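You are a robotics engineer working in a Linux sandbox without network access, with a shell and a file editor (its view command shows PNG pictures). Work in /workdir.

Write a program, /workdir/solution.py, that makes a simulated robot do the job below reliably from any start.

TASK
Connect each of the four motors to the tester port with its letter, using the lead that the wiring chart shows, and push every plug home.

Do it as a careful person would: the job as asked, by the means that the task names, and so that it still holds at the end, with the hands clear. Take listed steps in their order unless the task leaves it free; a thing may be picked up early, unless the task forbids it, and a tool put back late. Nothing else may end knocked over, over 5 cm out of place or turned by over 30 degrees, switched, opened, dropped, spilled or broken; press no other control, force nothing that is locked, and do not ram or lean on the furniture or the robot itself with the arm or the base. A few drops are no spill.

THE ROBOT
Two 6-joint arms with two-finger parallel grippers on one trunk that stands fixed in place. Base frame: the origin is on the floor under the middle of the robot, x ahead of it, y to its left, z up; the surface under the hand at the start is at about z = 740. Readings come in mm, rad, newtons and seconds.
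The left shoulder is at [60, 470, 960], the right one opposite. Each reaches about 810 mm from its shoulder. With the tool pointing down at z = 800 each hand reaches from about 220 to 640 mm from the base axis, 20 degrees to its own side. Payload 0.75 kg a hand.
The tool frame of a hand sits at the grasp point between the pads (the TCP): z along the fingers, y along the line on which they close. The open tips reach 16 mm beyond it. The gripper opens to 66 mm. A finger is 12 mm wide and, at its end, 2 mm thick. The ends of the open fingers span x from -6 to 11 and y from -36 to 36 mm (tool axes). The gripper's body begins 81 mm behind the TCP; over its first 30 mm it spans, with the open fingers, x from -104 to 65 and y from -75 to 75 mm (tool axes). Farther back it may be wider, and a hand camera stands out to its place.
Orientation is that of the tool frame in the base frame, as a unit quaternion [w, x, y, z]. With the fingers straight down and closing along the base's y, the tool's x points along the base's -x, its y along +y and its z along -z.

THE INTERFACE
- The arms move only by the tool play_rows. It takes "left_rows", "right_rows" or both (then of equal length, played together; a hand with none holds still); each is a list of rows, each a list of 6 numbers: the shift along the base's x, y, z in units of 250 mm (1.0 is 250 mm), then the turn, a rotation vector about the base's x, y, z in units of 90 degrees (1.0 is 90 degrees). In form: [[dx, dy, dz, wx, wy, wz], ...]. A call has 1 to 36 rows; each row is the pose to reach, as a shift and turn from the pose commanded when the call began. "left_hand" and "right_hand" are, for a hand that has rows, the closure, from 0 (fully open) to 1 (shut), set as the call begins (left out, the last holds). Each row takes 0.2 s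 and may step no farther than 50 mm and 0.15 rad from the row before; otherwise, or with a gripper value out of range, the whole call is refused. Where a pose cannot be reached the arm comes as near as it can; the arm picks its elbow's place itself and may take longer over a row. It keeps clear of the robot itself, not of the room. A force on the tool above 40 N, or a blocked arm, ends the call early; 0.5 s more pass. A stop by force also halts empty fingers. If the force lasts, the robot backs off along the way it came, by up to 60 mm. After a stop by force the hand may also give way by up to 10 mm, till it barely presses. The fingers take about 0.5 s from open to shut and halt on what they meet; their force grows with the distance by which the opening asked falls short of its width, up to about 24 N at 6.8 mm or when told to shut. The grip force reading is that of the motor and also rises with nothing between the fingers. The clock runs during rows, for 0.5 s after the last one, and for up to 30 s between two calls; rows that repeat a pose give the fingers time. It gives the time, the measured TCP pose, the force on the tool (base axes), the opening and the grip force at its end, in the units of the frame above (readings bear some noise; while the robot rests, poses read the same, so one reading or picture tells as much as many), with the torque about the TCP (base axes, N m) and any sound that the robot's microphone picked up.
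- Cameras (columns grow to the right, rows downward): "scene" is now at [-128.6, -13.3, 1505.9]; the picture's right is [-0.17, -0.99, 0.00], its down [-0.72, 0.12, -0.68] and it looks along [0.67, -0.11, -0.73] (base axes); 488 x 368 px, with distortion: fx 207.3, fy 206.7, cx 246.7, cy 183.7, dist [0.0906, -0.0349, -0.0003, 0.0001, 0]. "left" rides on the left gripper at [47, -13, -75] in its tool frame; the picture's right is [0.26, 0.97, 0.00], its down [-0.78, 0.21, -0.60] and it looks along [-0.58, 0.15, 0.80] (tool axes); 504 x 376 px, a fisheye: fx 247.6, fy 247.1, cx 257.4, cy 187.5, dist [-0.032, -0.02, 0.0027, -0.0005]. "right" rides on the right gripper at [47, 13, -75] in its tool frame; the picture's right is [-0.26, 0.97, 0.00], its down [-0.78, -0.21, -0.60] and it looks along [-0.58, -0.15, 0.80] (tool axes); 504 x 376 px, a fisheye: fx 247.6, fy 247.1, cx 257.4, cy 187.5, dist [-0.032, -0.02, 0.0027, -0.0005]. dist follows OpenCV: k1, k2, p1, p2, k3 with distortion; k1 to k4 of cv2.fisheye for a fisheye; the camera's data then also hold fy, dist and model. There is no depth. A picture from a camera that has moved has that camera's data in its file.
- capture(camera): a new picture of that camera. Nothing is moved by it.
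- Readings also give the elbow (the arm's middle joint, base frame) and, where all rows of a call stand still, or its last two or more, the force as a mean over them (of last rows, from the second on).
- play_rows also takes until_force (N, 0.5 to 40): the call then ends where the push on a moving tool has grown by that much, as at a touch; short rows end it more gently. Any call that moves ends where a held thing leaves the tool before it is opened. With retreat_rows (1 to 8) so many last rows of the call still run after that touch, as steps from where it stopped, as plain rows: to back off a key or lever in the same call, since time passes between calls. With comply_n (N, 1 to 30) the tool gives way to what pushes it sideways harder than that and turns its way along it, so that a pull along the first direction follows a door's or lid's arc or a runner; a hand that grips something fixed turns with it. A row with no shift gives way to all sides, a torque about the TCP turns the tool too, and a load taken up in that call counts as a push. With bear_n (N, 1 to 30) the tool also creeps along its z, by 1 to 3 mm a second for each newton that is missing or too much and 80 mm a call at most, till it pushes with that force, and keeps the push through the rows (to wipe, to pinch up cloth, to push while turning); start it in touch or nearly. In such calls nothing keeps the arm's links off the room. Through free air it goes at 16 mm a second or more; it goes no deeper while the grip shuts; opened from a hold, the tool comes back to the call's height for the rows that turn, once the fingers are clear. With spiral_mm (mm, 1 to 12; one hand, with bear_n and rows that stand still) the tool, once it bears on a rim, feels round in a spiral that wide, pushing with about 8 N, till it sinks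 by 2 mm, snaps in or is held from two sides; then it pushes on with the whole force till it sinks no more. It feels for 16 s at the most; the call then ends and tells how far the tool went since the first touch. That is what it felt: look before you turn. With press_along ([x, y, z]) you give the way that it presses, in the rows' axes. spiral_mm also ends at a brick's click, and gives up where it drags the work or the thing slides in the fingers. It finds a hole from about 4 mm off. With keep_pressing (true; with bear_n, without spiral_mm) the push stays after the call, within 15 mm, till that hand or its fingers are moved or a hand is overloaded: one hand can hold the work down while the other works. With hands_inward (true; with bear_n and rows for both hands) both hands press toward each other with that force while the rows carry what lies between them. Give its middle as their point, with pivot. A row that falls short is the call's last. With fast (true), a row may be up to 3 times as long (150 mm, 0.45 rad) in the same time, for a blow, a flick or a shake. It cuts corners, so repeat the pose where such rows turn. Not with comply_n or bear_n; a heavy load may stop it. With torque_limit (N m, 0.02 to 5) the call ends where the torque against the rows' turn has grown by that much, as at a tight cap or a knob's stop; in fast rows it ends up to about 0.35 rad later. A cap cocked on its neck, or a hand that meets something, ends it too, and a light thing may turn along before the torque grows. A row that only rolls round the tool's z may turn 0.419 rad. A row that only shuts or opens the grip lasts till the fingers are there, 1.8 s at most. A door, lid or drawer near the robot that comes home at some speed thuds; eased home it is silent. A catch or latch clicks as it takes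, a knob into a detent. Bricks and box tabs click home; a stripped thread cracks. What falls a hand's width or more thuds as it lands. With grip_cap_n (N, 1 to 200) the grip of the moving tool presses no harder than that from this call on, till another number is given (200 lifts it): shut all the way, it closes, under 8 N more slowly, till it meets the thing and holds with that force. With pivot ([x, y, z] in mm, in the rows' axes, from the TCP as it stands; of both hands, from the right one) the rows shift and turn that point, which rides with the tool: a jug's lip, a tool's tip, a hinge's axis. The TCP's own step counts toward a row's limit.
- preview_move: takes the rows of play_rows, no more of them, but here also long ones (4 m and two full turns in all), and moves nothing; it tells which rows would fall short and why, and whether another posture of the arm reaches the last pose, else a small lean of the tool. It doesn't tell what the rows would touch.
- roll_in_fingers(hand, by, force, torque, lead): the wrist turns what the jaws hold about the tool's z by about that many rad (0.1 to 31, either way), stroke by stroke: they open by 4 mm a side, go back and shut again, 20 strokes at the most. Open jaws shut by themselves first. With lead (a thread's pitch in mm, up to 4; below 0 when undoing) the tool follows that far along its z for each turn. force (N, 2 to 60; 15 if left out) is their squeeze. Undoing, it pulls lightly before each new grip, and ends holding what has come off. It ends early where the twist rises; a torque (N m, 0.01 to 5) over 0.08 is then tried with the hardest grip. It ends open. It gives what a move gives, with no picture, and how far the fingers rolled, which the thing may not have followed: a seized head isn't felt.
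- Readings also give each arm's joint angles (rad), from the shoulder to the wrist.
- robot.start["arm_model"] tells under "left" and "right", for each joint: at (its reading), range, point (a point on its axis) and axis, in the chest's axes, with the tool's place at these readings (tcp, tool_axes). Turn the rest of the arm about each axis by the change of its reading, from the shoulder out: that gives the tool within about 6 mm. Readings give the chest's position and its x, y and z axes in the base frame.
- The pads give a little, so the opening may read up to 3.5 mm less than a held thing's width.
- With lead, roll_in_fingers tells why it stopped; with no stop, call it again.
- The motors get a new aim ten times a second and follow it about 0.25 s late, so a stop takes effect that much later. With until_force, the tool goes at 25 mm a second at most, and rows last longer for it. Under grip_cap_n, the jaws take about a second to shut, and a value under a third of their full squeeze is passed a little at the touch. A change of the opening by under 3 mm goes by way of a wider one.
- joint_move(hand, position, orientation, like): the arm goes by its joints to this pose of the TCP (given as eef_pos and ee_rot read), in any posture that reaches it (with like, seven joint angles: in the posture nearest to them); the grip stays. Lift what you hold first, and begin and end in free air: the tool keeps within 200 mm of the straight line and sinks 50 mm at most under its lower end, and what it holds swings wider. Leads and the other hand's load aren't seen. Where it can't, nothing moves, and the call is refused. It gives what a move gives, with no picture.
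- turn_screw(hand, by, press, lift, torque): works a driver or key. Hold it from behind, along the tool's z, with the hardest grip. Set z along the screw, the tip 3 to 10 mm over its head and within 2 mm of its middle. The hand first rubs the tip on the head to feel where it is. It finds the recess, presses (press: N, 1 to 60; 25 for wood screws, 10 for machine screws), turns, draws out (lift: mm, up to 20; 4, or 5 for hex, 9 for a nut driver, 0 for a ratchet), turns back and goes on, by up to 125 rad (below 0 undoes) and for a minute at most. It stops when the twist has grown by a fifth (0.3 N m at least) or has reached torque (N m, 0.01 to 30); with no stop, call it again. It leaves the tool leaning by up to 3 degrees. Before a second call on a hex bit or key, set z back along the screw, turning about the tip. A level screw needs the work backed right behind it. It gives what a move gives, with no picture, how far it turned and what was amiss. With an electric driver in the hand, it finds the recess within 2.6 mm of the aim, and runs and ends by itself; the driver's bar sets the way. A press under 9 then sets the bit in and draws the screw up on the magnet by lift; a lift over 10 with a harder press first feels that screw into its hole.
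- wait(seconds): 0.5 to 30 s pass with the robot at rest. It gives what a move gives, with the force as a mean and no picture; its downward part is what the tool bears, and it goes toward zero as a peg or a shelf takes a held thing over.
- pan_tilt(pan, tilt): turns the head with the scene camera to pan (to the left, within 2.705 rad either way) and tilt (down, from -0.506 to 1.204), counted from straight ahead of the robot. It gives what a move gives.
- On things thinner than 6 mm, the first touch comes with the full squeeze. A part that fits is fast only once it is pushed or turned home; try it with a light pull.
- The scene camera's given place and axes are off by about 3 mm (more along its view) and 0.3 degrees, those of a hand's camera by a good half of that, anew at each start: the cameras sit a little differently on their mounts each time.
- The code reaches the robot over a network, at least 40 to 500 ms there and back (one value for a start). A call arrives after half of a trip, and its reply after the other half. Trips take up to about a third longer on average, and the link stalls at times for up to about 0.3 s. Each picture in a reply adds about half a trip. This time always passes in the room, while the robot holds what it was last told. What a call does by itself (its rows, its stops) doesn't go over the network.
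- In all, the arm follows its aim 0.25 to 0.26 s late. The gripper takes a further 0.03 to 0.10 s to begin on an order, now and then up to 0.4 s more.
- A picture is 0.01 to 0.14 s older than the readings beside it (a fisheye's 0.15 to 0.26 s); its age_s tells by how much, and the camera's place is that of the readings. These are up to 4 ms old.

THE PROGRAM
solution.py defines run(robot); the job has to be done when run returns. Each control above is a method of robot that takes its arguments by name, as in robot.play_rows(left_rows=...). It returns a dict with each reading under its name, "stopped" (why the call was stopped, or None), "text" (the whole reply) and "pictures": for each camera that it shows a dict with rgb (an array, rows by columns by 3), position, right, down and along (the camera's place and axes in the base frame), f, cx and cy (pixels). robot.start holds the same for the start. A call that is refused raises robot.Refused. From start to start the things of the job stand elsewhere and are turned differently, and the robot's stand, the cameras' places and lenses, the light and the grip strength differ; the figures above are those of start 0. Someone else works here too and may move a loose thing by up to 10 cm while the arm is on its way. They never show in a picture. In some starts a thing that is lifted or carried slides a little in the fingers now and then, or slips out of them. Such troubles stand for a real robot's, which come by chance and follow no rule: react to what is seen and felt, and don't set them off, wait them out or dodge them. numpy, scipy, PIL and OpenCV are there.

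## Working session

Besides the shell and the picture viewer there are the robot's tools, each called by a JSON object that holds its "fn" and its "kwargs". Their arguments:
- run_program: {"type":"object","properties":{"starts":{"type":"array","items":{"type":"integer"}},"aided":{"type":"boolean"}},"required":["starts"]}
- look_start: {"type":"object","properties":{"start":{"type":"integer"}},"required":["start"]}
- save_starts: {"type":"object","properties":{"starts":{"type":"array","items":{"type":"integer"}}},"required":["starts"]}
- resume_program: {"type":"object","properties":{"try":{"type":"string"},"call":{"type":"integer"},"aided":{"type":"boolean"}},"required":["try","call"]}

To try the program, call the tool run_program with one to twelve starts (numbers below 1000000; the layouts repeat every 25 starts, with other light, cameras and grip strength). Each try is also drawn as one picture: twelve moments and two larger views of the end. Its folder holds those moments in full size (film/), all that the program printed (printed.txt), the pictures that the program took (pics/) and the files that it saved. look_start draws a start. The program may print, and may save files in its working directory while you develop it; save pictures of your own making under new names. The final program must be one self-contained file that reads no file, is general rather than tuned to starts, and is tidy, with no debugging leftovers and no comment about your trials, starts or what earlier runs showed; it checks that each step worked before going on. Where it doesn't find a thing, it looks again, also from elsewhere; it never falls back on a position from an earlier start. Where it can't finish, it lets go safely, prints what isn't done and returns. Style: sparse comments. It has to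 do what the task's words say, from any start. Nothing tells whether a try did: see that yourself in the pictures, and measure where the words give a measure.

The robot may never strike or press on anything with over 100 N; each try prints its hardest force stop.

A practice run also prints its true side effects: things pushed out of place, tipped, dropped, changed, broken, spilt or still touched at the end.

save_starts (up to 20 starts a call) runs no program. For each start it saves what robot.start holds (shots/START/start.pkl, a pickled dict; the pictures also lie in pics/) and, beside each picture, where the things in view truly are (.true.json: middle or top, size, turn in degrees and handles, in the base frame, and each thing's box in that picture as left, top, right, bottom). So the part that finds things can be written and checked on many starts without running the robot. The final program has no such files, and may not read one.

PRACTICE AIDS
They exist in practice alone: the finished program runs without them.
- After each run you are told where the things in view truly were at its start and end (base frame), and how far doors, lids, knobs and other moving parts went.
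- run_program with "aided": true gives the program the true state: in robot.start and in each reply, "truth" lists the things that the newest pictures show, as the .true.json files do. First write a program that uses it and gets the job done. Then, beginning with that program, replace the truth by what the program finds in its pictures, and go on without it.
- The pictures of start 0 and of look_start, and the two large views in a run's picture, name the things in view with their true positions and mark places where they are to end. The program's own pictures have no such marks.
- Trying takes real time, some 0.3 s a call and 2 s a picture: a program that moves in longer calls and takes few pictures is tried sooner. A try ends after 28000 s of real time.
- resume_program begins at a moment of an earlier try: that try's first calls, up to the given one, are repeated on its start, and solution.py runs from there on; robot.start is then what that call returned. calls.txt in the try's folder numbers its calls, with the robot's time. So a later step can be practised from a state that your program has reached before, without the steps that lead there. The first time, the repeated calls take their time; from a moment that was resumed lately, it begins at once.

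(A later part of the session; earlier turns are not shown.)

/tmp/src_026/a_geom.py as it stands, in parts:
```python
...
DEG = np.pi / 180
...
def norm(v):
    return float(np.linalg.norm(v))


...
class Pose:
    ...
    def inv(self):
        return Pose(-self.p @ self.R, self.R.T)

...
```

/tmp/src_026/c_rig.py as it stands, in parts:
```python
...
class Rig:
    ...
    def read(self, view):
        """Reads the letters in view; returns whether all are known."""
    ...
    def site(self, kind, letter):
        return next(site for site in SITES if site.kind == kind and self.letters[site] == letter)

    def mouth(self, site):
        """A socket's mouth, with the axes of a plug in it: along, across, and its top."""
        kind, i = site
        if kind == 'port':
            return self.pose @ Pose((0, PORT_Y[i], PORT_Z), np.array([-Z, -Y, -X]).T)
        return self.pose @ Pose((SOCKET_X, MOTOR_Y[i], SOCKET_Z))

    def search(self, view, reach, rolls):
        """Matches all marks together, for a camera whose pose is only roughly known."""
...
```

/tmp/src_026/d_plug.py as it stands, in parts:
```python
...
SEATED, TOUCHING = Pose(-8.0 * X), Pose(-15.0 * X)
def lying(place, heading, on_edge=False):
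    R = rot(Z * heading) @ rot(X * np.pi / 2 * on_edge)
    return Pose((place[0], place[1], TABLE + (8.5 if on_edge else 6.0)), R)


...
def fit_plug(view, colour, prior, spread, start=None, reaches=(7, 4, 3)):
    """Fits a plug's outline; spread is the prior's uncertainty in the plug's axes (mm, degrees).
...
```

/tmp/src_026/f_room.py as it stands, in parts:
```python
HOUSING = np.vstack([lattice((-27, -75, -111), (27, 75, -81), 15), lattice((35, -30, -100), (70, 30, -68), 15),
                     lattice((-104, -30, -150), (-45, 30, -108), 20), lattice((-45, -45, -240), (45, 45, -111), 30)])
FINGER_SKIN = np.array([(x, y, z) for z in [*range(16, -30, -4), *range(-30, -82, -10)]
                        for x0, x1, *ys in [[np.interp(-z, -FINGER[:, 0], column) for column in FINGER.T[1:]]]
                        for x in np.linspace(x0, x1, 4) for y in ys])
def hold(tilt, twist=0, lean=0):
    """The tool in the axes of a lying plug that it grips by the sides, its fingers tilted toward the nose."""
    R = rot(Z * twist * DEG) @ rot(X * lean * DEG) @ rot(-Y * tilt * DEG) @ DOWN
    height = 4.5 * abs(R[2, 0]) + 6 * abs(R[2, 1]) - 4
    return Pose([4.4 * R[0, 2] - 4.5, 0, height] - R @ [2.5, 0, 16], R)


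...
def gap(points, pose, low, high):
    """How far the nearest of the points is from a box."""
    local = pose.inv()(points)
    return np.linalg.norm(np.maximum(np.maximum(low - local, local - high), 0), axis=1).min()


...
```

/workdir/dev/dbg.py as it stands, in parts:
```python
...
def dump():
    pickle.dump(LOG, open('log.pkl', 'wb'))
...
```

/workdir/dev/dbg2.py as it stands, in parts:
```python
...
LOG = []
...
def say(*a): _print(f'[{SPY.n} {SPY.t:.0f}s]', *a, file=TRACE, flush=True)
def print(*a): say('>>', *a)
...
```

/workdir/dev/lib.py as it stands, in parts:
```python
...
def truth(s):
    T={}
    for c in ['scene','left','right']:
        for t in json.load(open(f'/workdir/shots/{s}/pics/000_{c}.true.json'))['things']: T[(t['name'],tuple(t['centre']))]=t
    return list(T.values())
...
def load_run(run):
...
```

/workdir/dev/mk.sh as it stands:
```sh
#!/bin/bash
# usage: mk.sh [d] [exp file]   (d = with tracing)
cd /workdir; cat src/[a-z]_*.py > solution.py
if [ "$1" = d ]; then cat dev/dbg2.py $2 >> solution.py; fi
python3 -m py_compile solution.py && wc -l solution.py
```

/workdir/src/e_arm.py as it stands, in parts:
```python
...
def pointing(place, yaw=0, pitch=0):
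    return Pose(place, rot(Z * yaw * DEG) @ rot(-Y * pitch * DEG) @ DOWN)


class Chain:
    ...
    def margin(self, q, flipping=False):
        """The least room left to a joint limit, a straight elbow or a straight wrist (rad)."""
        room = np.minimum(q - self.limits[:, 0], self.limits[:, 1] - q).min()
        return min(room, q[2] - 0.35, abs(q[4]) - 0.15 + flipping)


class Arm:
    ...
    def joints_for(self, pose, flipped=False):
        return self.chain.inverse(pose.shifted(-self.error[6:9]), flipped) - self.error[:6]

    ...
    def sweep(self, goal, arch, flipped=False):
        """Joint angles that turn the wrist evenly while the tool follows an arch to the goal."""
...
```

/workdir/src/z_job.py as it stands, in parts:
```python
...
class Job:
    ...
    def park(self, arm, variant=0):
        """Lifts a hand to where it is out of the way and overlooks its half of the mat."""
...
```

```bash
cd /workdir; cat > dev/t35.py <<'E'
exec(open('/workdir/dev/lib.py').read())
import re
rows=[]
for pat in sys.argv[1:]:
  for d in sorted(glob.glob(f'/workdir/runs/{pat}*')):
    run=d.split('/')[-1]
    try: LOG,views,S,rig=load_run(run)
    except Exception as e: continue
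    for l in open(d+'/trace.txt'):
        m=re.match(r'\[(\d+) \d+s\] >> (\w+) lead: home in (\w+) (\w)',l)
        if not m: continue
        n=max(k for k in views if k<=int(m[1])); v=views[n]; c=m[2]; site=rig.site(m[3],m[4]); P=rig.mouth(site)@SEATED
        pose,L=fit_plug(v,c,P,(4,.4,.4,2,2,2)); dd=(P.inv()@pose).p
        T=[t for t in LOG[n][2].get('truth') or [] if t['name']==c+' motor plug' and norm(np.array(t['centre'])-P.p)<20]
        t=T[0]['centre'] if T else [0,0,0]
        rows.append((m[3]=='port',norm(P.p-v.pose.p),L,*dd,t[2] if m[3]=='port' else t[0]))
        if abs(dd[0])>1.0 or rows[-1][-1] in (786,787,503,502): print(run,n,v.side,c,m[3],np.array(rows[-1][1:]))
R=np.array(rows)
for p in (0,1):
    r=R[R[:,0]==p]; print(p,len(r)); print(np.percentile(r[:,1:],[0,5,25,50,75,95,100],axis=0))
E
python3 dev/t35.py 024 026 027 2>&1 | tail -50
```

```text
024_start0 556 right yellow port [141.31  48.    -1.46   0.03  -0.25 784.  ]
024_start1 132 right blue motor [144.48  79.    -1.23  -0.12   1.1  505.  ]
024_start1 275 left yellow port [151.43  78.    -2.6   -0.51   0.29 785.  ]
024_start1 367 left green motor [146.74  79.    -1.83  -0.03   0.51 505.  ]
024_start5 531 right blue port [144.7   49.    -1.1    0.69  -0.17 785.  ]
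024_start6 654 left green motor [141.2   78.     1.08  -0.44  -0.1  505.  ]
024_start8 311 left blue port [144.72  80.    -1.15  -0.32   0.52 785.  ]
026_start0 86 left green motor [146.36  78.     1.17  -0.28   0.04 505.  ]
026_start1 101 right yellow motor [139.86  79.    -2.32  -1.03   0.4  504.  ]
026_start3 294 left red port [146.66  69.    -2.64   1.09   0.   786.  ]
026_start6 127 left red motor [144.93  80.    -1.1   -0.45   0.3  504.  ]
026_start7 103 right green port [143.43  78.     1.09  -0.11   0.12 784.  ]
026_start7 199 left red motor [141.43  78.    -1.64  -0.77  -0.06 504.  ]
026_start7 261 right blue motor [145.63  79.    -1.35  -0.01   0.79 505.  ]
027_start1 263 right blue motor [145.75  79.    -1.68   0.28   0.59 505.  ]
0 62
[[137.72  72.    -2.32  -1.03  -0.13 504.  ]
 [138.47  78.    -1.63  -0.52  -0.06 504.  ]
 [141.82  78.    -0.18  -0.44   0.18 505.  ]
 [143.65  78.     0.55  -0.18   0.3  505.  ]
 [144.8   79.     0.78   0.01   0.4  505.  ]
 [147.05  79.     0.95   0.21   0.78 505.  ]
 [148.24  80.     1.17   0.28   1.1  505.  ]]
1 57
[[135.16  48.    -2.64  -0.57  -0.37 784.  ]
 [139.66  69.8   -1.22  -0.43  -0.21 784.  ]
 [141.67  77.    -0.2   -0.18   0.   784.  ]
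 [143.17  78.     0.12  -0.04   0.1  784.  ]
 [144.69  78.     0.33   0.2    0.19 784.  ]
 [146.72  78.     0.63   0.63   0.34 785.  ]
 [151.43  80.     1.09   1.09   0.52 786.  ]]
```

```bash
cd /workdir; grep -E 'preview' runs/026_start4/trace.txt | sed 's/^\[[0-9]* [0-9]*s\]//; s/[0-9.]\+/N/g' | sort | uniq -c | sort -rn | head -5 | cut -c1-330; awk -F'[][ ]' '$2>=222 && $2<=250' runs/026_start4/trace.txt | grep -v ' fix ' | cut -c1-260 | head -20; python3 - <<'E'
exec(open('/workdir/dev/lib.py').read())
xs=[t['centre'][0] for s in range(20) for t in truth(s) if 'plug' in t['name']]
print(np.sort(xs)[:14], np.sort(xs)[-8:])
E
```

```text
    198    ! preview_move ["right hand would fall short: row N (row N: the arm would meet the robot's body; short by N mm and N rad; no clear posture reaches the last pose from here; it does with the tool turned by [-N"]
    135    ! preview_move ["left hand would fall short: row N (row N: the arm would meet the robot's body; short by N mm and N rad; no clear posture reaches the last pose from here; it does with the tool turned by [-N"]
    100    ! preview_move ["right hand would fall short: row N (row N: the arm would meet the robot's body; short by N mm and N rad; no clear posture reaches the last pose from here; it does with the tool turned by [-N,"]
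     48    ! preview_move ["right hand would fall short: row N (row N: the arm would meet the robot's body; short by N mm and N rad; no clear posture reaches the last pose from here; it does with the tool turned by [N"]
     47    ! preview_move ["left hand would fall short: row N (row N: the arm would meet the robot's body; short by N mm and N rad; no clear posture reaches the last pose from here; it does with the tool turned by [N, N"]
[222 354s]   ! preview_move ["right hand would fall short: row 8 (row 8: the arm would meet the robot's body; short by 33.0 mm and 0.0 rad; no clear posture reaches the last pose from here; it does with the tool turned by [-0.122,"]
[223 354s]   ! preview_move ["right hand would fall short: row 18 (row 18: the arm would meet the robot's body; short by 22.0 mm and 0.0 rad; no clear posture reaches the last pose from here; it does with the tool turned by [0.052"]
[224 354s]   ! preview_move ["right hand would fall short: row 8 (row 8: the arm would meet the robot's body; short by 20.0 mm and 0.0 rad; no clear posture reaches the last pose from here; it does with the tool turned by [-0.14, "]
[225 354s] STEP blue  [396, 48, 746, 64] left (0, 0, 0) None [241, 169, 746, 92]
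[227 367s]   fit 74 [ 1.   0.3 -1.9 -1.  -0.1 -0.5] at [399.   47.7 744.1] [(391, 48, 746, 64, 90), (244, -306, 746, -109, 90)]
[227 367s]   crowding 0
[229 370s]   approach [0.8] [0.7 0.2 0.4] F [-4.3  5.7  2.1]
[230 372s]   stay {'opening': 0} opening 16.0 moved [ 1.1 -1.3 -0.1]
[233 378s]   ! play_rows ["left hand out of reach, approached as far as the arm can: row 6 (row 6: the arm would meet the robot's body; short by 6.0 mm and 0.0 rad)"]
[235 381s]   stay {'opening': 26} opening 25.8 moved [-0.  -0.   0.1]
[240 390s]   bench blue [(0.92, [242, 172, 746, 94]), (0.91, [266, -216, 746, -90])] [(236, 170, 746, 93, 90), (262, -213, 746, -86, 90)]
[241 390s]   ! preview_move ["right hand would fall short: row 17 (row 17: the arm would meet the robot's body; short by 30.0 mm and 0.0 rad; no clear posture reaches the last pose from here; it does with the tool turned by [-0.01"]
[242 390s]   ! preview_move ["right hand would fall short: row 17 (row 17: the arm would meet the robot's body; short by 24.0 mm and 0.0 rad; no clear posture reaches the last pose from here; it does with the tool turned by [-0.01"]
[243 390s]   ! preview_move ["right hand would fall short: row 17 (row 17: the arm would meet the robot's body; short by 37.0 mm and 0.0 rad; no clear posture reaches the last pose from here; it does with the tool turned by [-0.01"]
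[244 390s]   ! preview_move ["right hand would fall short: row 17 (row 17: the arm would meet the robot's body; short by 19.0 mm and 0.0 rad; no clear posture reaches the last pose from here; it does with the tool turned by [-0.01"]
[245 390s]   ! preview_move ["right hand would fall short: row 17 (row 17: the arm would meet the robot's body; short by 14.0 mm and 0.0 rad; no clear posture reaches the last pose from here; it does with the tool turned by [-0.01"]
[246 390s]   ! preview_move ["right hand would fall short: row 16 (row 16: the arm would meet the robot's body; short by 11.0 mm and 0.0 rad; no clear posture reaches the last pose from here; it does with the tool turned by [-0.01"]
[247 390s]   ! preview_move ["right hand would fall short: row 17 (row 17: the arm would meet the robot's body; short by 16.0 mm and 0.0 rad; no clear posture reaches the last pose from here; it does with the tool turned by [-0.01"]
[248 390s]   ! preview_move ["right hand would fall short: row 17 (row 17: the arm would meet the robot's body; short by 27.0 mm and 0.0 rad; no clear posture reaches the last pose from here; it does with the tool turned by [-0.01"]
[249 390s]   ! preview_move ["right hand would fall short: row 10 (row 10: the arm would meet the robot's body; short by 34.0 mm and 0.017 rad; no clear posture reaches the last pose from here; it does with the tool turned by [-0."]
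[223. 225. 239. 242. 244. 246. 258. 259. 259. 261. 262. 262. 265. 270.] [499. 500. 506. 507. 507. 508. 509. 513.]
```

```bash
cd /workdir; cat > dev/x4.py <<'E'
import re
def _run(robot):
    job = Job(robot); L, R = job.arms
    for a in job.arms: job.park(a)
    out = []
    rng = np.random.default_rng(0)
    def probe(arm, R0, y, z):
        xs = np.arange(360, 119, -8)
        qs = [arm.joints_for(Pose((x, y, z), R0)) for x in xs]
        ok = [arm.chain.margin(q) > 0.02 for q in qs] + [False]
        n = ok.index(False)
        if n < 3 or np.abs(np.diff(qs[:n], axis=0)).max() > 0.5: return None
        pre = arm.sweep(Pose((xs[0], y, z), R0), 30 * Z)
        pre = [pre[i] for i in np.unique(np.linspace(0, len(pre) - 2, 5).astype(int))]
        t = robot.preview_move(**arm.rows(pre + qs[:n]))['text']
        m = re.search(r'row (\d+): ([^;]*); short by ([\d.]+)', t)
        k = int(m[1]) - len(pre) - 1 if m else n
        out.append((arm.side, R0, y, z, xs[:n], k, m[2] if m else '', qs[:n]))
        return None if k < 0 else (int(xs[min(k, n - 1)]), m[2][14:22] if m else 'ok')
    for z in (760, 810, 870):
        for yaw in (0, 90, -90):
            say(z, yaw, [probe(L, pointing((0, 0, 0), yaw).R, y, z) for y in (-100, 0, 100, 200, 300, 400)])
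    for i in range(260):
        arm = job.arms[i % 2]
        place = lying((0, arm.sign * rng.uniform(-120, 400)), rng.choice([-90, 90]) * DEG + rng.normal() * 0.5)
        tool = place @ hold(rng.uniform(-30, 41), rng.choice([0, 0, 180]), rng.uniform(-35, 35))
        probe(arm, tool.R, tool.p[1], tool.p[2] + rng.choice([0, 0, 45]))
    pickle.dump(out, open('probe.pkl', 'wb'))
E
dev/mk.sh d dev/x4.py
```

```text
1642 solution.py
```

{"fn": "run_program", "kwargs": {"starts": [4], "aided": true}}

```text
start 4: the program ran to its end; ended at 41 s after 239 calls; force stops 0; side effects: none; picture: runs/030_start4/film.png
truly, at the start (base frame, mm): blue motor lead middle [302.0, -139.0, 743.0]; blue motor plug middle [364.0, 43.0, 746.0], turned -19.0 degrees; blue motor plug middle [239.0, -320.0, 746.0], turned 161.0 degrees; red motor lead middle [349.0, 32.0, 743.0]; red motor plug middle [349.0, 224.0, 746.0], turned 0.0 degrees; red motor plug middle [349.0, -160.0, 746.0], turned 180.0 degrees; yellow motor lead middle [383.0, -108.0, 744.0]; yellow motor plug middle [418.0, 80.0, 746.0], turned -14.0 degrees; yellow motor plug middle [360.0, -299.0, 746.0], turned 174.0 degrees; green motor lead middle [397.0, -38.0, 743.0]; green motor plug middle [368.0, 151.0, 746.0], turned 4.0 degrees; green motor plug middle [425.0, -228.0, 746.0], turned -174.0 degrees; towel tray middle [440.0, 455.0, 752.0], turned -90.0 degrees; fan bridge middle [305.0, -470.0, 750.0], turned -87.0 degrees; control board middle [455.0, -435.0, 750.0], turned -93.0 degrees
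truly, at the end (base frame, mm): blue motor lead middle [302.0, -139.0, 743.0]; blue motor plug middle [364.0, 43.0, 746.0], turned -19.0 degrees; blue motor plug middle [239.0, -320.0, 746.0], turned 161.0 degrees; red motor lead middle [349.0, 32.0, 743.0]; red motor plug middle [349.0, 224.0, 746.0], turned 0.0 degrees; red motor plug middle [349.0, -160.0, 746.0], turned 180.0 degrees; yellow motor lead middle [383.0, -108.0, 744.0]; yellow motor plug middle [418.0, 80.0, 746.0], turned -14.0 degrees; yellow motor plug middle [360.0, -299.0, 746.0], turned 174.0 degrees; green motor lead middle [397.0, -38.0, 743.0]; green motor plug middle [368.0, 151.0, 746.0], turned 4.0 degrees; green motor plug middle [425.0, -228.0, 746.0], turned -174.0 degrees; control board middle [455.0, -435.0, 750.0], turned -93.0 degrees; towel tray middle [440.0, 455.0, 752.0], turned -90.0 degrees; fan bridge middle [305.0, -470.0, 750.0], turned -87.0 degrees; wiring chart middle [741.0, -86.0, 873.0], turned -80.0 degrees
```

```bash
cd /workdir; cut -c1-230 runs/030_start4/trace.txt | grep -v preview | head -12; cat > dev/t36.py <<'E'
exec(open('/workdir/dev/lib.py').read())
P=pickle.load(open('/workdir/runs/030_start4/probe.pkl','rb'))
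from collections import Counter
print(Counter(p[6] for p in P))
P=[p for p in P if p[5]>0]
skin=FINGER_SKIN+Y*33; skin=np.vstack([skin,skin*[1,-1,1]])
rows=[]
for side,R0,y,z,xs,k,why,qs in P:
    if 'body' not in why: continue
    t=Pose((xs[k]+4,y,z),R0)
    rows.append((y*(1 if side=='left' else -1),z,xs[k]+4,*R0[:,2],*R0[:,0]))
R=np.array(rows); np.save('/tmp/body.npy',R); print(len(R))
for r in R[np.argsort(R[:,3])][::4]: print(r)
E
python3 dev/t36.py
```

```text
[9 11s] 760 0 [None, (232, 'meet the'), (232, 'meet the'), (232, 'meet the'), (232, 'meet the'), (232, 'meet the')]
[14 11s] 760 90 [None, (248, 'meet the'), (248, 'meet the'), (248, 'meet the'), (248, 'meet the'), (248, 'meet the')]
[19 11s] 760 -90 [None, (248, 'meet the'), (248, 'meet the'), (248, 'meet the'), (248, 'meet the'), (248, 'meet the')]
[24 11s] 810 0 [None, (184, 'meet the'), (184, 'meet the'), (184, 'meet the'), (184, 'meet the'), (192, 'meet the')]
[29 11s] 810 90 [None, (224, 'meet the'), (224, 'meet the'), (224, 'meet the'), (224, 'meet the'), (224, 'meet the')]
[34 11s] 810 -90 [None, (224, 'meet the'), (224, 'meet the'), (224, 'meet the'), (224, 'meet the'), (224, 'meet the')]
[39 11s] 870 0 [None, (120, 'ok'), (120, 'ok'), (120, 'ok'), (120, 'ok'), (176, 'meet the')]
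[44 11s] 870 90 [None, (120, 'ok'), (120, 'ok'), (120, 'ok'), (120, 'ok'), (200, 'meet the')]
[49 11s] 870 -90 [None, (120, 'ok'), (120, 'ok'), (120, 'ok'), (120, 'ok'), (200, 'meet the')]
[239 11s] END cpu 8
Counter({"the arm would meet the robot's body": 205, '': 30})
205
[346.5  760.09 212.    -0.58  -0.33  -0.75   0.21   0.83  -0.52]
[374.83 760.32 212.    -0.54  -0.21  -0.82   0.46   0.74  -0.49]
[390.97 803.75 212.    -0.52  -0.16  -0.84  -0.2   -0.93   0.3 ]
[231.38 803.63 212.    -0.49  -0.29  -0.82   0.46  -0.89   0.04]
[ 88.43 759.74 204.    -0.47   0.38  -0.79   0.76  -0.29  -0.59]
[ 90.78 759.64 212.    -0.46   0.37  -0.81   0.5   -0.65  -0.58]
[ 10.48 804.39 220.    -0.43  -0.17  -0.88  -0.25   0.97  -0.07]
[196.02 804.88 212.    -0.4   -0.04  -0.92   0.4   -0.91  -0.14]
[210.42 757.98 196.    -0.38  -0.27  -0.88  -0.87  -0.21   0.44]
[ 97.21 759.14 220.    -0.36   0.06  -0.93  -0.34   0.92   0.19]
[286.63 757.6  220.    -0.35   0.34  -0.88  -0.46   0.76   0.47]
[  5.2  760.34 220.    -0.32  -0.46  -0.83  -0.01   0.88  -0.48]
[297.89 760.2  220.    -0.29  -0.37  -0.88   0.22   0.87  -0.44]
[ 62.42 760.14 220.    -0.26  -0.24  -0.94   0.31   0.9   -0.32]
[ 60.06 760.06 228.    -0.24  -0.4   -0.89   0.2    0.87  -0.45]
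[306.87 758.67 228.    -0.2   -0.46  -0.87   0.39  -0.85   0.36]
[122.49 759.31 236.    -0.19  -0.61  -0.77   0.07   0.77  -0.63]
[215.84 758.14 228.    -0.16  -0.56  -0.81   0.45  -0.77   0.45]
[296.44 759.93 220.    -0.15   0.67  -0.73   0.81  -0.34  -0.47]
[273.35 759.58 228.    -0.12  -0.17  -0.98  -0.13   0.98  -0.16]
[189.28 758.44 236.    -0.1   -0.49  -0.87   0.44  -0.8    0.4 ]
[112.72 759.46 244.    -0.08  -0.33  -0.94   0.2    0.92  -0.34]
[243.99 804.63 228.    -0.06  -0.22  -0.97  -0.19   0.96  -0.21]
[-58.29 760.19 236.    -0.01   0.35  -0.94  -0.71  -0.66  -0.24]
[200. 760. 252.   0.   0.  -1.  -0.  -1.   0.]
[  0. 810. 228.   0.   0.  -1.  -0.  -1.   0.]
[400. 810. 228.   0.   0.  -1.  -0.  -1.   0.]
[200. 760. 252.   0.   0.  -1.  -0.   1.   0.]
[100. 810. 188.   0.   0.  -1.  -1.   0.   0.]
[300. 810. 228.   0.   0.  -1.  -0.   1.   0.]
[400. 760. 236.   0.   0.  -1.  -1.   0.   0.]
[200. 760. 236.   0.   0.  -1.  -1.   0.   0.]
[298.99 758.5  244.     0.01  -0.53  -0.85  -0.67  -0.63   0.39]
[ 86.38 758.04 252.     0.03   0.38  -0.92  -0.15   0.92   0.37]
[289.48 758.35 252.     0.06  -0.23  -0.97   0.46  -0.86   0.23]
[116.58 758.14 268.     0.11  -0.11  -0.99   0.71  -0.68   0.16]
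[211.67 804.91 204.     0.14   0.27  -0.95  -0.99  -0.06  -0.16]
[170.73 758.42 268.     0.18   0.42  -0.89  -0.18   0.9    0.39]
[128.97 804.15 244.     0.22  -0.22  -0.95  -0.6   -0.8    0.05]
[337.04 804.14 252.     0.29   0.32  -0.9   -0.38   0.9    0.19]
[ -1.22 760.09 276.     0.32   0.14  -0.94  -0.13  -0.97  -0.19]
[164.11 758.92 268.     0.35  -0.42  -0.84  -0.79  -0.61  -0.04]
[-43.62 759.12 284.     0.38   0.26  -0.89  -0.28   0.95   0.16]
[-61.89 760.06 284.     0.41   0.49  -0.77   0.31  -0.87  -0.39]
[ 17.01 758.78 284.     0.44   0.29  -0.85  -0.05   0.95   0.3 ]
[ -5.42 760.32 284.     0.46   0.32  -0.83  -0.32  -0.81  -0.49]
[ 28.17 759.84 292.     0.49   0.01  -0.87  -0.31   0.94  -0.16]
[134.9  760.22 292.     0.51   0.31  -0.8   -0.36  -0.77  -0.53]
[275.98 805.2  284.     0.53  -0.18  -0.83  -0.15   0.94  -0.3 ]
[ 62.3  759.32 292.     0.56   0.53  -0.64   0.17  -0.83  -0.54]
[-28.39 760.18 292.     0.58   0.02  -0.81  -0.42  -0.85  -0.32]
[100.81 804.74 276.     0.66   0.06  -0.75  -0.67  -0.42  -0.62]
```

```bash
cd /workdir; cat > dev/t37.py <<'E'
exec(open('/workdir/dev/lib.py').read())
R=np.load('/tmp/body.npy'); R=R[R[:,1]<860]
def tools():
    for r in R:
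        z,x=r[3:6],r[6:9]; yield Pose((r[2],0,r[1]),np.c_[x,np.cross(z,x),z])
T=list(tools())
for op in (66,26):
  skin=FINGER_SKIN+Y*op/2; skin=np.vstack([skin,skin*[1,-1,1]])
  best=[]
  for x0 in range(120,210,5):
    for z0 in range(800,960,5):
        g=np.array([gap(t(np.vstack([skin,HOUSING])),Pose((0,0,0)),np.array([-300,-900,0]),np.array([x0,900,z0])) for t in T[::2]])
        if np.median(g)>4: best.append((np.percentile(g,95)-np.percentile(g,5),x0,z0,np.percentile(g,[0,5,50,95,100])))
  for b in sorted(best,key=lambda b:b[0])[:6]: print(op,b)
E
python3 dev/t37.py
```

```text
66 (np.float64(10.47091209016673), 170, 835, array([ 0.  ,  0.  ,  4.61, 10.47, 12.51]))
66 (np.float64(12.836784365802316), 165, 855, array([ 0.  ,  0.  ,  4.75, 12.84, 14.6 ]))
66 (np.float64(13.038404810405298), 170, 830, array([ 0.  ,  0.  ,  5.35, 13.04, 14.44]))
66 (np.float64(13.625954422324412), 165, 850, array([ 0.  ,  0.  ,  5.4 , 13.63, 14.6 ]))
66 (np.float64(14.07251601578838), 165, 845, array([ 0.  ,  0.  ,  6.8 , 14.07, 16.8 ]))
66 (np.float64(14.103503398515358), 165, 840, array([ 0.  ,  0.  ,  8.07, 14.1 , 16.8 ]))
26 (np.float64(17.51922730813167), 185, 825, array([ 0.  ,  0.  ,  4.91, 17.52, 18.3 ]))
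26 (np.float64(20.535684512441634), 180, 830, array([ 0.  ,  0.  ,  4.66, 20.54, 21.65]))
26 (np.float64(20.60181865016193), 190, 815, array([ 0.  ,  0.  ,  4.31, 20.6 , 23.  ]))
26 (np.float64(21.0), 185, 820, array([ 0.  ,  0.  ,  6.3 , 21.  , 21.26]))
26 (np.float64(21.39150072052143), 180, 825, array([ 0.  ,  0.  ,  8.13, 21.39, 23.15]))
26 (np.float64(21.78164364780582), 170, 845, array([ 0.  ,  0.  ,  4.25, 21.78, 27.16]))
```

```bash
cd /workdir; sed -i 's/    out = \[\]/    out = []\n    for a in job.arms: a.stay(opening=AJAR)/' dev/x4.py; dev/mk.sh d dev/x4.py
```

```text
1643 solution.py
```

{"fn": "run_program", "kwargs": {"starts": [4], "aided": true}}

```text
start 4: the program ran to its end; ended at 44 s after 241 calls; force stops 0; side effects: none; picture: runs/031_start4/film.png
truly, at the start (base frame, mm): blue motor lead middle [302.0, -139.0, 743.0]; blue motor plug middle [364.0, 43.0, 746.0], turned -19.0 degrees; blue motor plug middle [239.0, -320.0, 746.0], turned 161.0 degrees; red motor lead middle [349.0, 32.0, 743.0]; red motor plug middle [349.0, 224.0, 746.0], turned 0.0 degrees; red motor plug middle [349.0, -160.0, 746.0], turned 180.0 degrees; yellow motor lead middle [383.0, -108.0, 744.0]; yellow motor plug middle [418.0, 80.0, 746.0], turned -14.0 degrees; yellow motor plug middle [360.0, -299.0, 746.0], turned 174.0 degrees; green motor lead middle [397.0, -38.0, 743.0]; green motor plug middle [368.0, 151.0, 746.0], turned 4.0 degrees; green motor plug middle [425.0, -228.0, 746.0], turned -174.0 degrees; towel tray middle [440.0, 455.0, 752.0], turned -90.0 degrees; fan bridge middle [305.0, -470.0, 750.0], turned -87.0 degrees; control board middle [455.0, -435.0, 750.0], turned -93.0 degrees
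truly, at the end (base frame, mm): blue motor lead middle [302.0, -139.0, 743.0]; blue motor plug middle [364.0, 43.0, 746.0], turned -19.0 degrees; blue motor plug middle [239.0, -320.0, 746.0], turned 161.0 degrees; red motor lead middle [349.0, 32.0, 743.0]; red motor plug middle [349.0, 224.0, 746.0], turned 0.0 degrees; red motor plug middle [349.0, -160.0, 746.0], turned 180.0 degrees; yellow motor lead middle [383.0, -108.0, 744.0]; yellow motor plug middle [418.0, 80.0, 746.0], turned -14.0 degrees; yellow motor plug middle [360.0, -299.0, 746.0], turned 174.0 degrees; green motor lead middle [397.0, -38.0, 743.0]; green motor plug middle [368.0, 151.0, 746.0], turned 4.0 degrees; green motor plug middle [425.0, -228.0, 746.0], turned -174.0 degrees; control board middle [455.0, -435.0, 750.0], turned -93.0 degrees; towel tray middle [440.0, 455.0, 752.0], turned -90.0 degrees; fan bridge middle [305.0, -470.0, 750.0], turned -87.0 degrees; wiring chart middle [741.0, -86.0, 873.0], turned -80.0 degrees
```

```bash
cd /workdir; cut -c1-230 runs/031_start4/trace.txt | grep -v preview | sed -n 3,8p; sed -i 's/030_/031_/' dev/t36.py; python3 dev/t36.py | head -2; python3 dev/t37.py
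```

```text
[11 14s] 760 0 [None, (232, 'meet the'), (232, 'meet the'), (232, 'meet the'), (232, 'meet the'), (232, 'meet the')]
[16 14s] 760 90 [None, (248, 'meet the'), (248, 'meet the'), (248, 'meet the'), (248, 'meet the'), (248, 'meet the')]
[21 14s] 760 -90 [None, (248, 'meet the'), (248, 'meet the'), (248, 'meet the'), (248, 'meet the'), (248, 'meet the')]
[26 14s] 810 0 [None, (184, 'meet the'), (184, 'meet the'), (184, 'meet the'), (184, 'meet the'), (192, 'meet the')]
[31 14s] 810 90 [None, (200, 'meet the'), (200, 'meet the'), (208, 'meet the'), (208, 'meet the'), (224, 'meet the')]
[36 14s] 810 -90 [None, (200, 'meet the'), (200, 'meet the'), (200, 'meet the'), (200, 'meet the'), (224, 'meet the')]
Counter({"the arm would meet the robot's body": 204, '': 31})
204
66 (np.float64(17.029386365926403), 160, 840, array([ 0.  ,  0.  ,  4.81, 17.03, 18.88]))
66 (np.float64(18.027756377319946), 160, 835, array([ 0.  ,  0.  ,  6.26, 18.03, 18.88]))
66 (np.float64(20.248456731316587), 160, 830, array([ 0.  ,  0.  ,  6.61, 20.25, 21.65]))
66 (np.float64(21.955020999719082), 155, 840, array([ 0.  ,  0.07,  8.85, 22.02, 23.88]))
66 (np.float64(22.0), 155, 845, array([ 0.  ,  0.  ,  7.99, 22.  , 23.88]))
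66 (np.float64(22.0), 155, 850, array([ 0.  ,  0.  ,  7.29, 22.  , 23.88]))
26 (np.float64(11.938200930671265), 170, 835, array([ 0.  ,  0.  ,  4.35, 11.94, 25.97]))
26 (np.float64(13.346730963554847), 165, 845, array([ 0.  ,  0.  ,  5.46, 13.35, 26.67]))
26 (np.float64(14.284257068535268), 165, 840, array([ 0.  ,  0.  ,  6.92, 14.28, 28.04]))
26 (np.float64(14.64362167295605), 170, 830, array([ 0.  ,  0.  ,  5.58, 14.64, 29.15]))
26 (np.float64(15.540013272238888), 165, 835, array([ 0.  ,  0.  ,  8.37, 15.54, 30.19]))
26 (np.float64(16.72600694012931), 160, 840, array([ 0.  ,  2.15, 11.1 , 18.88, 32.76]))
```

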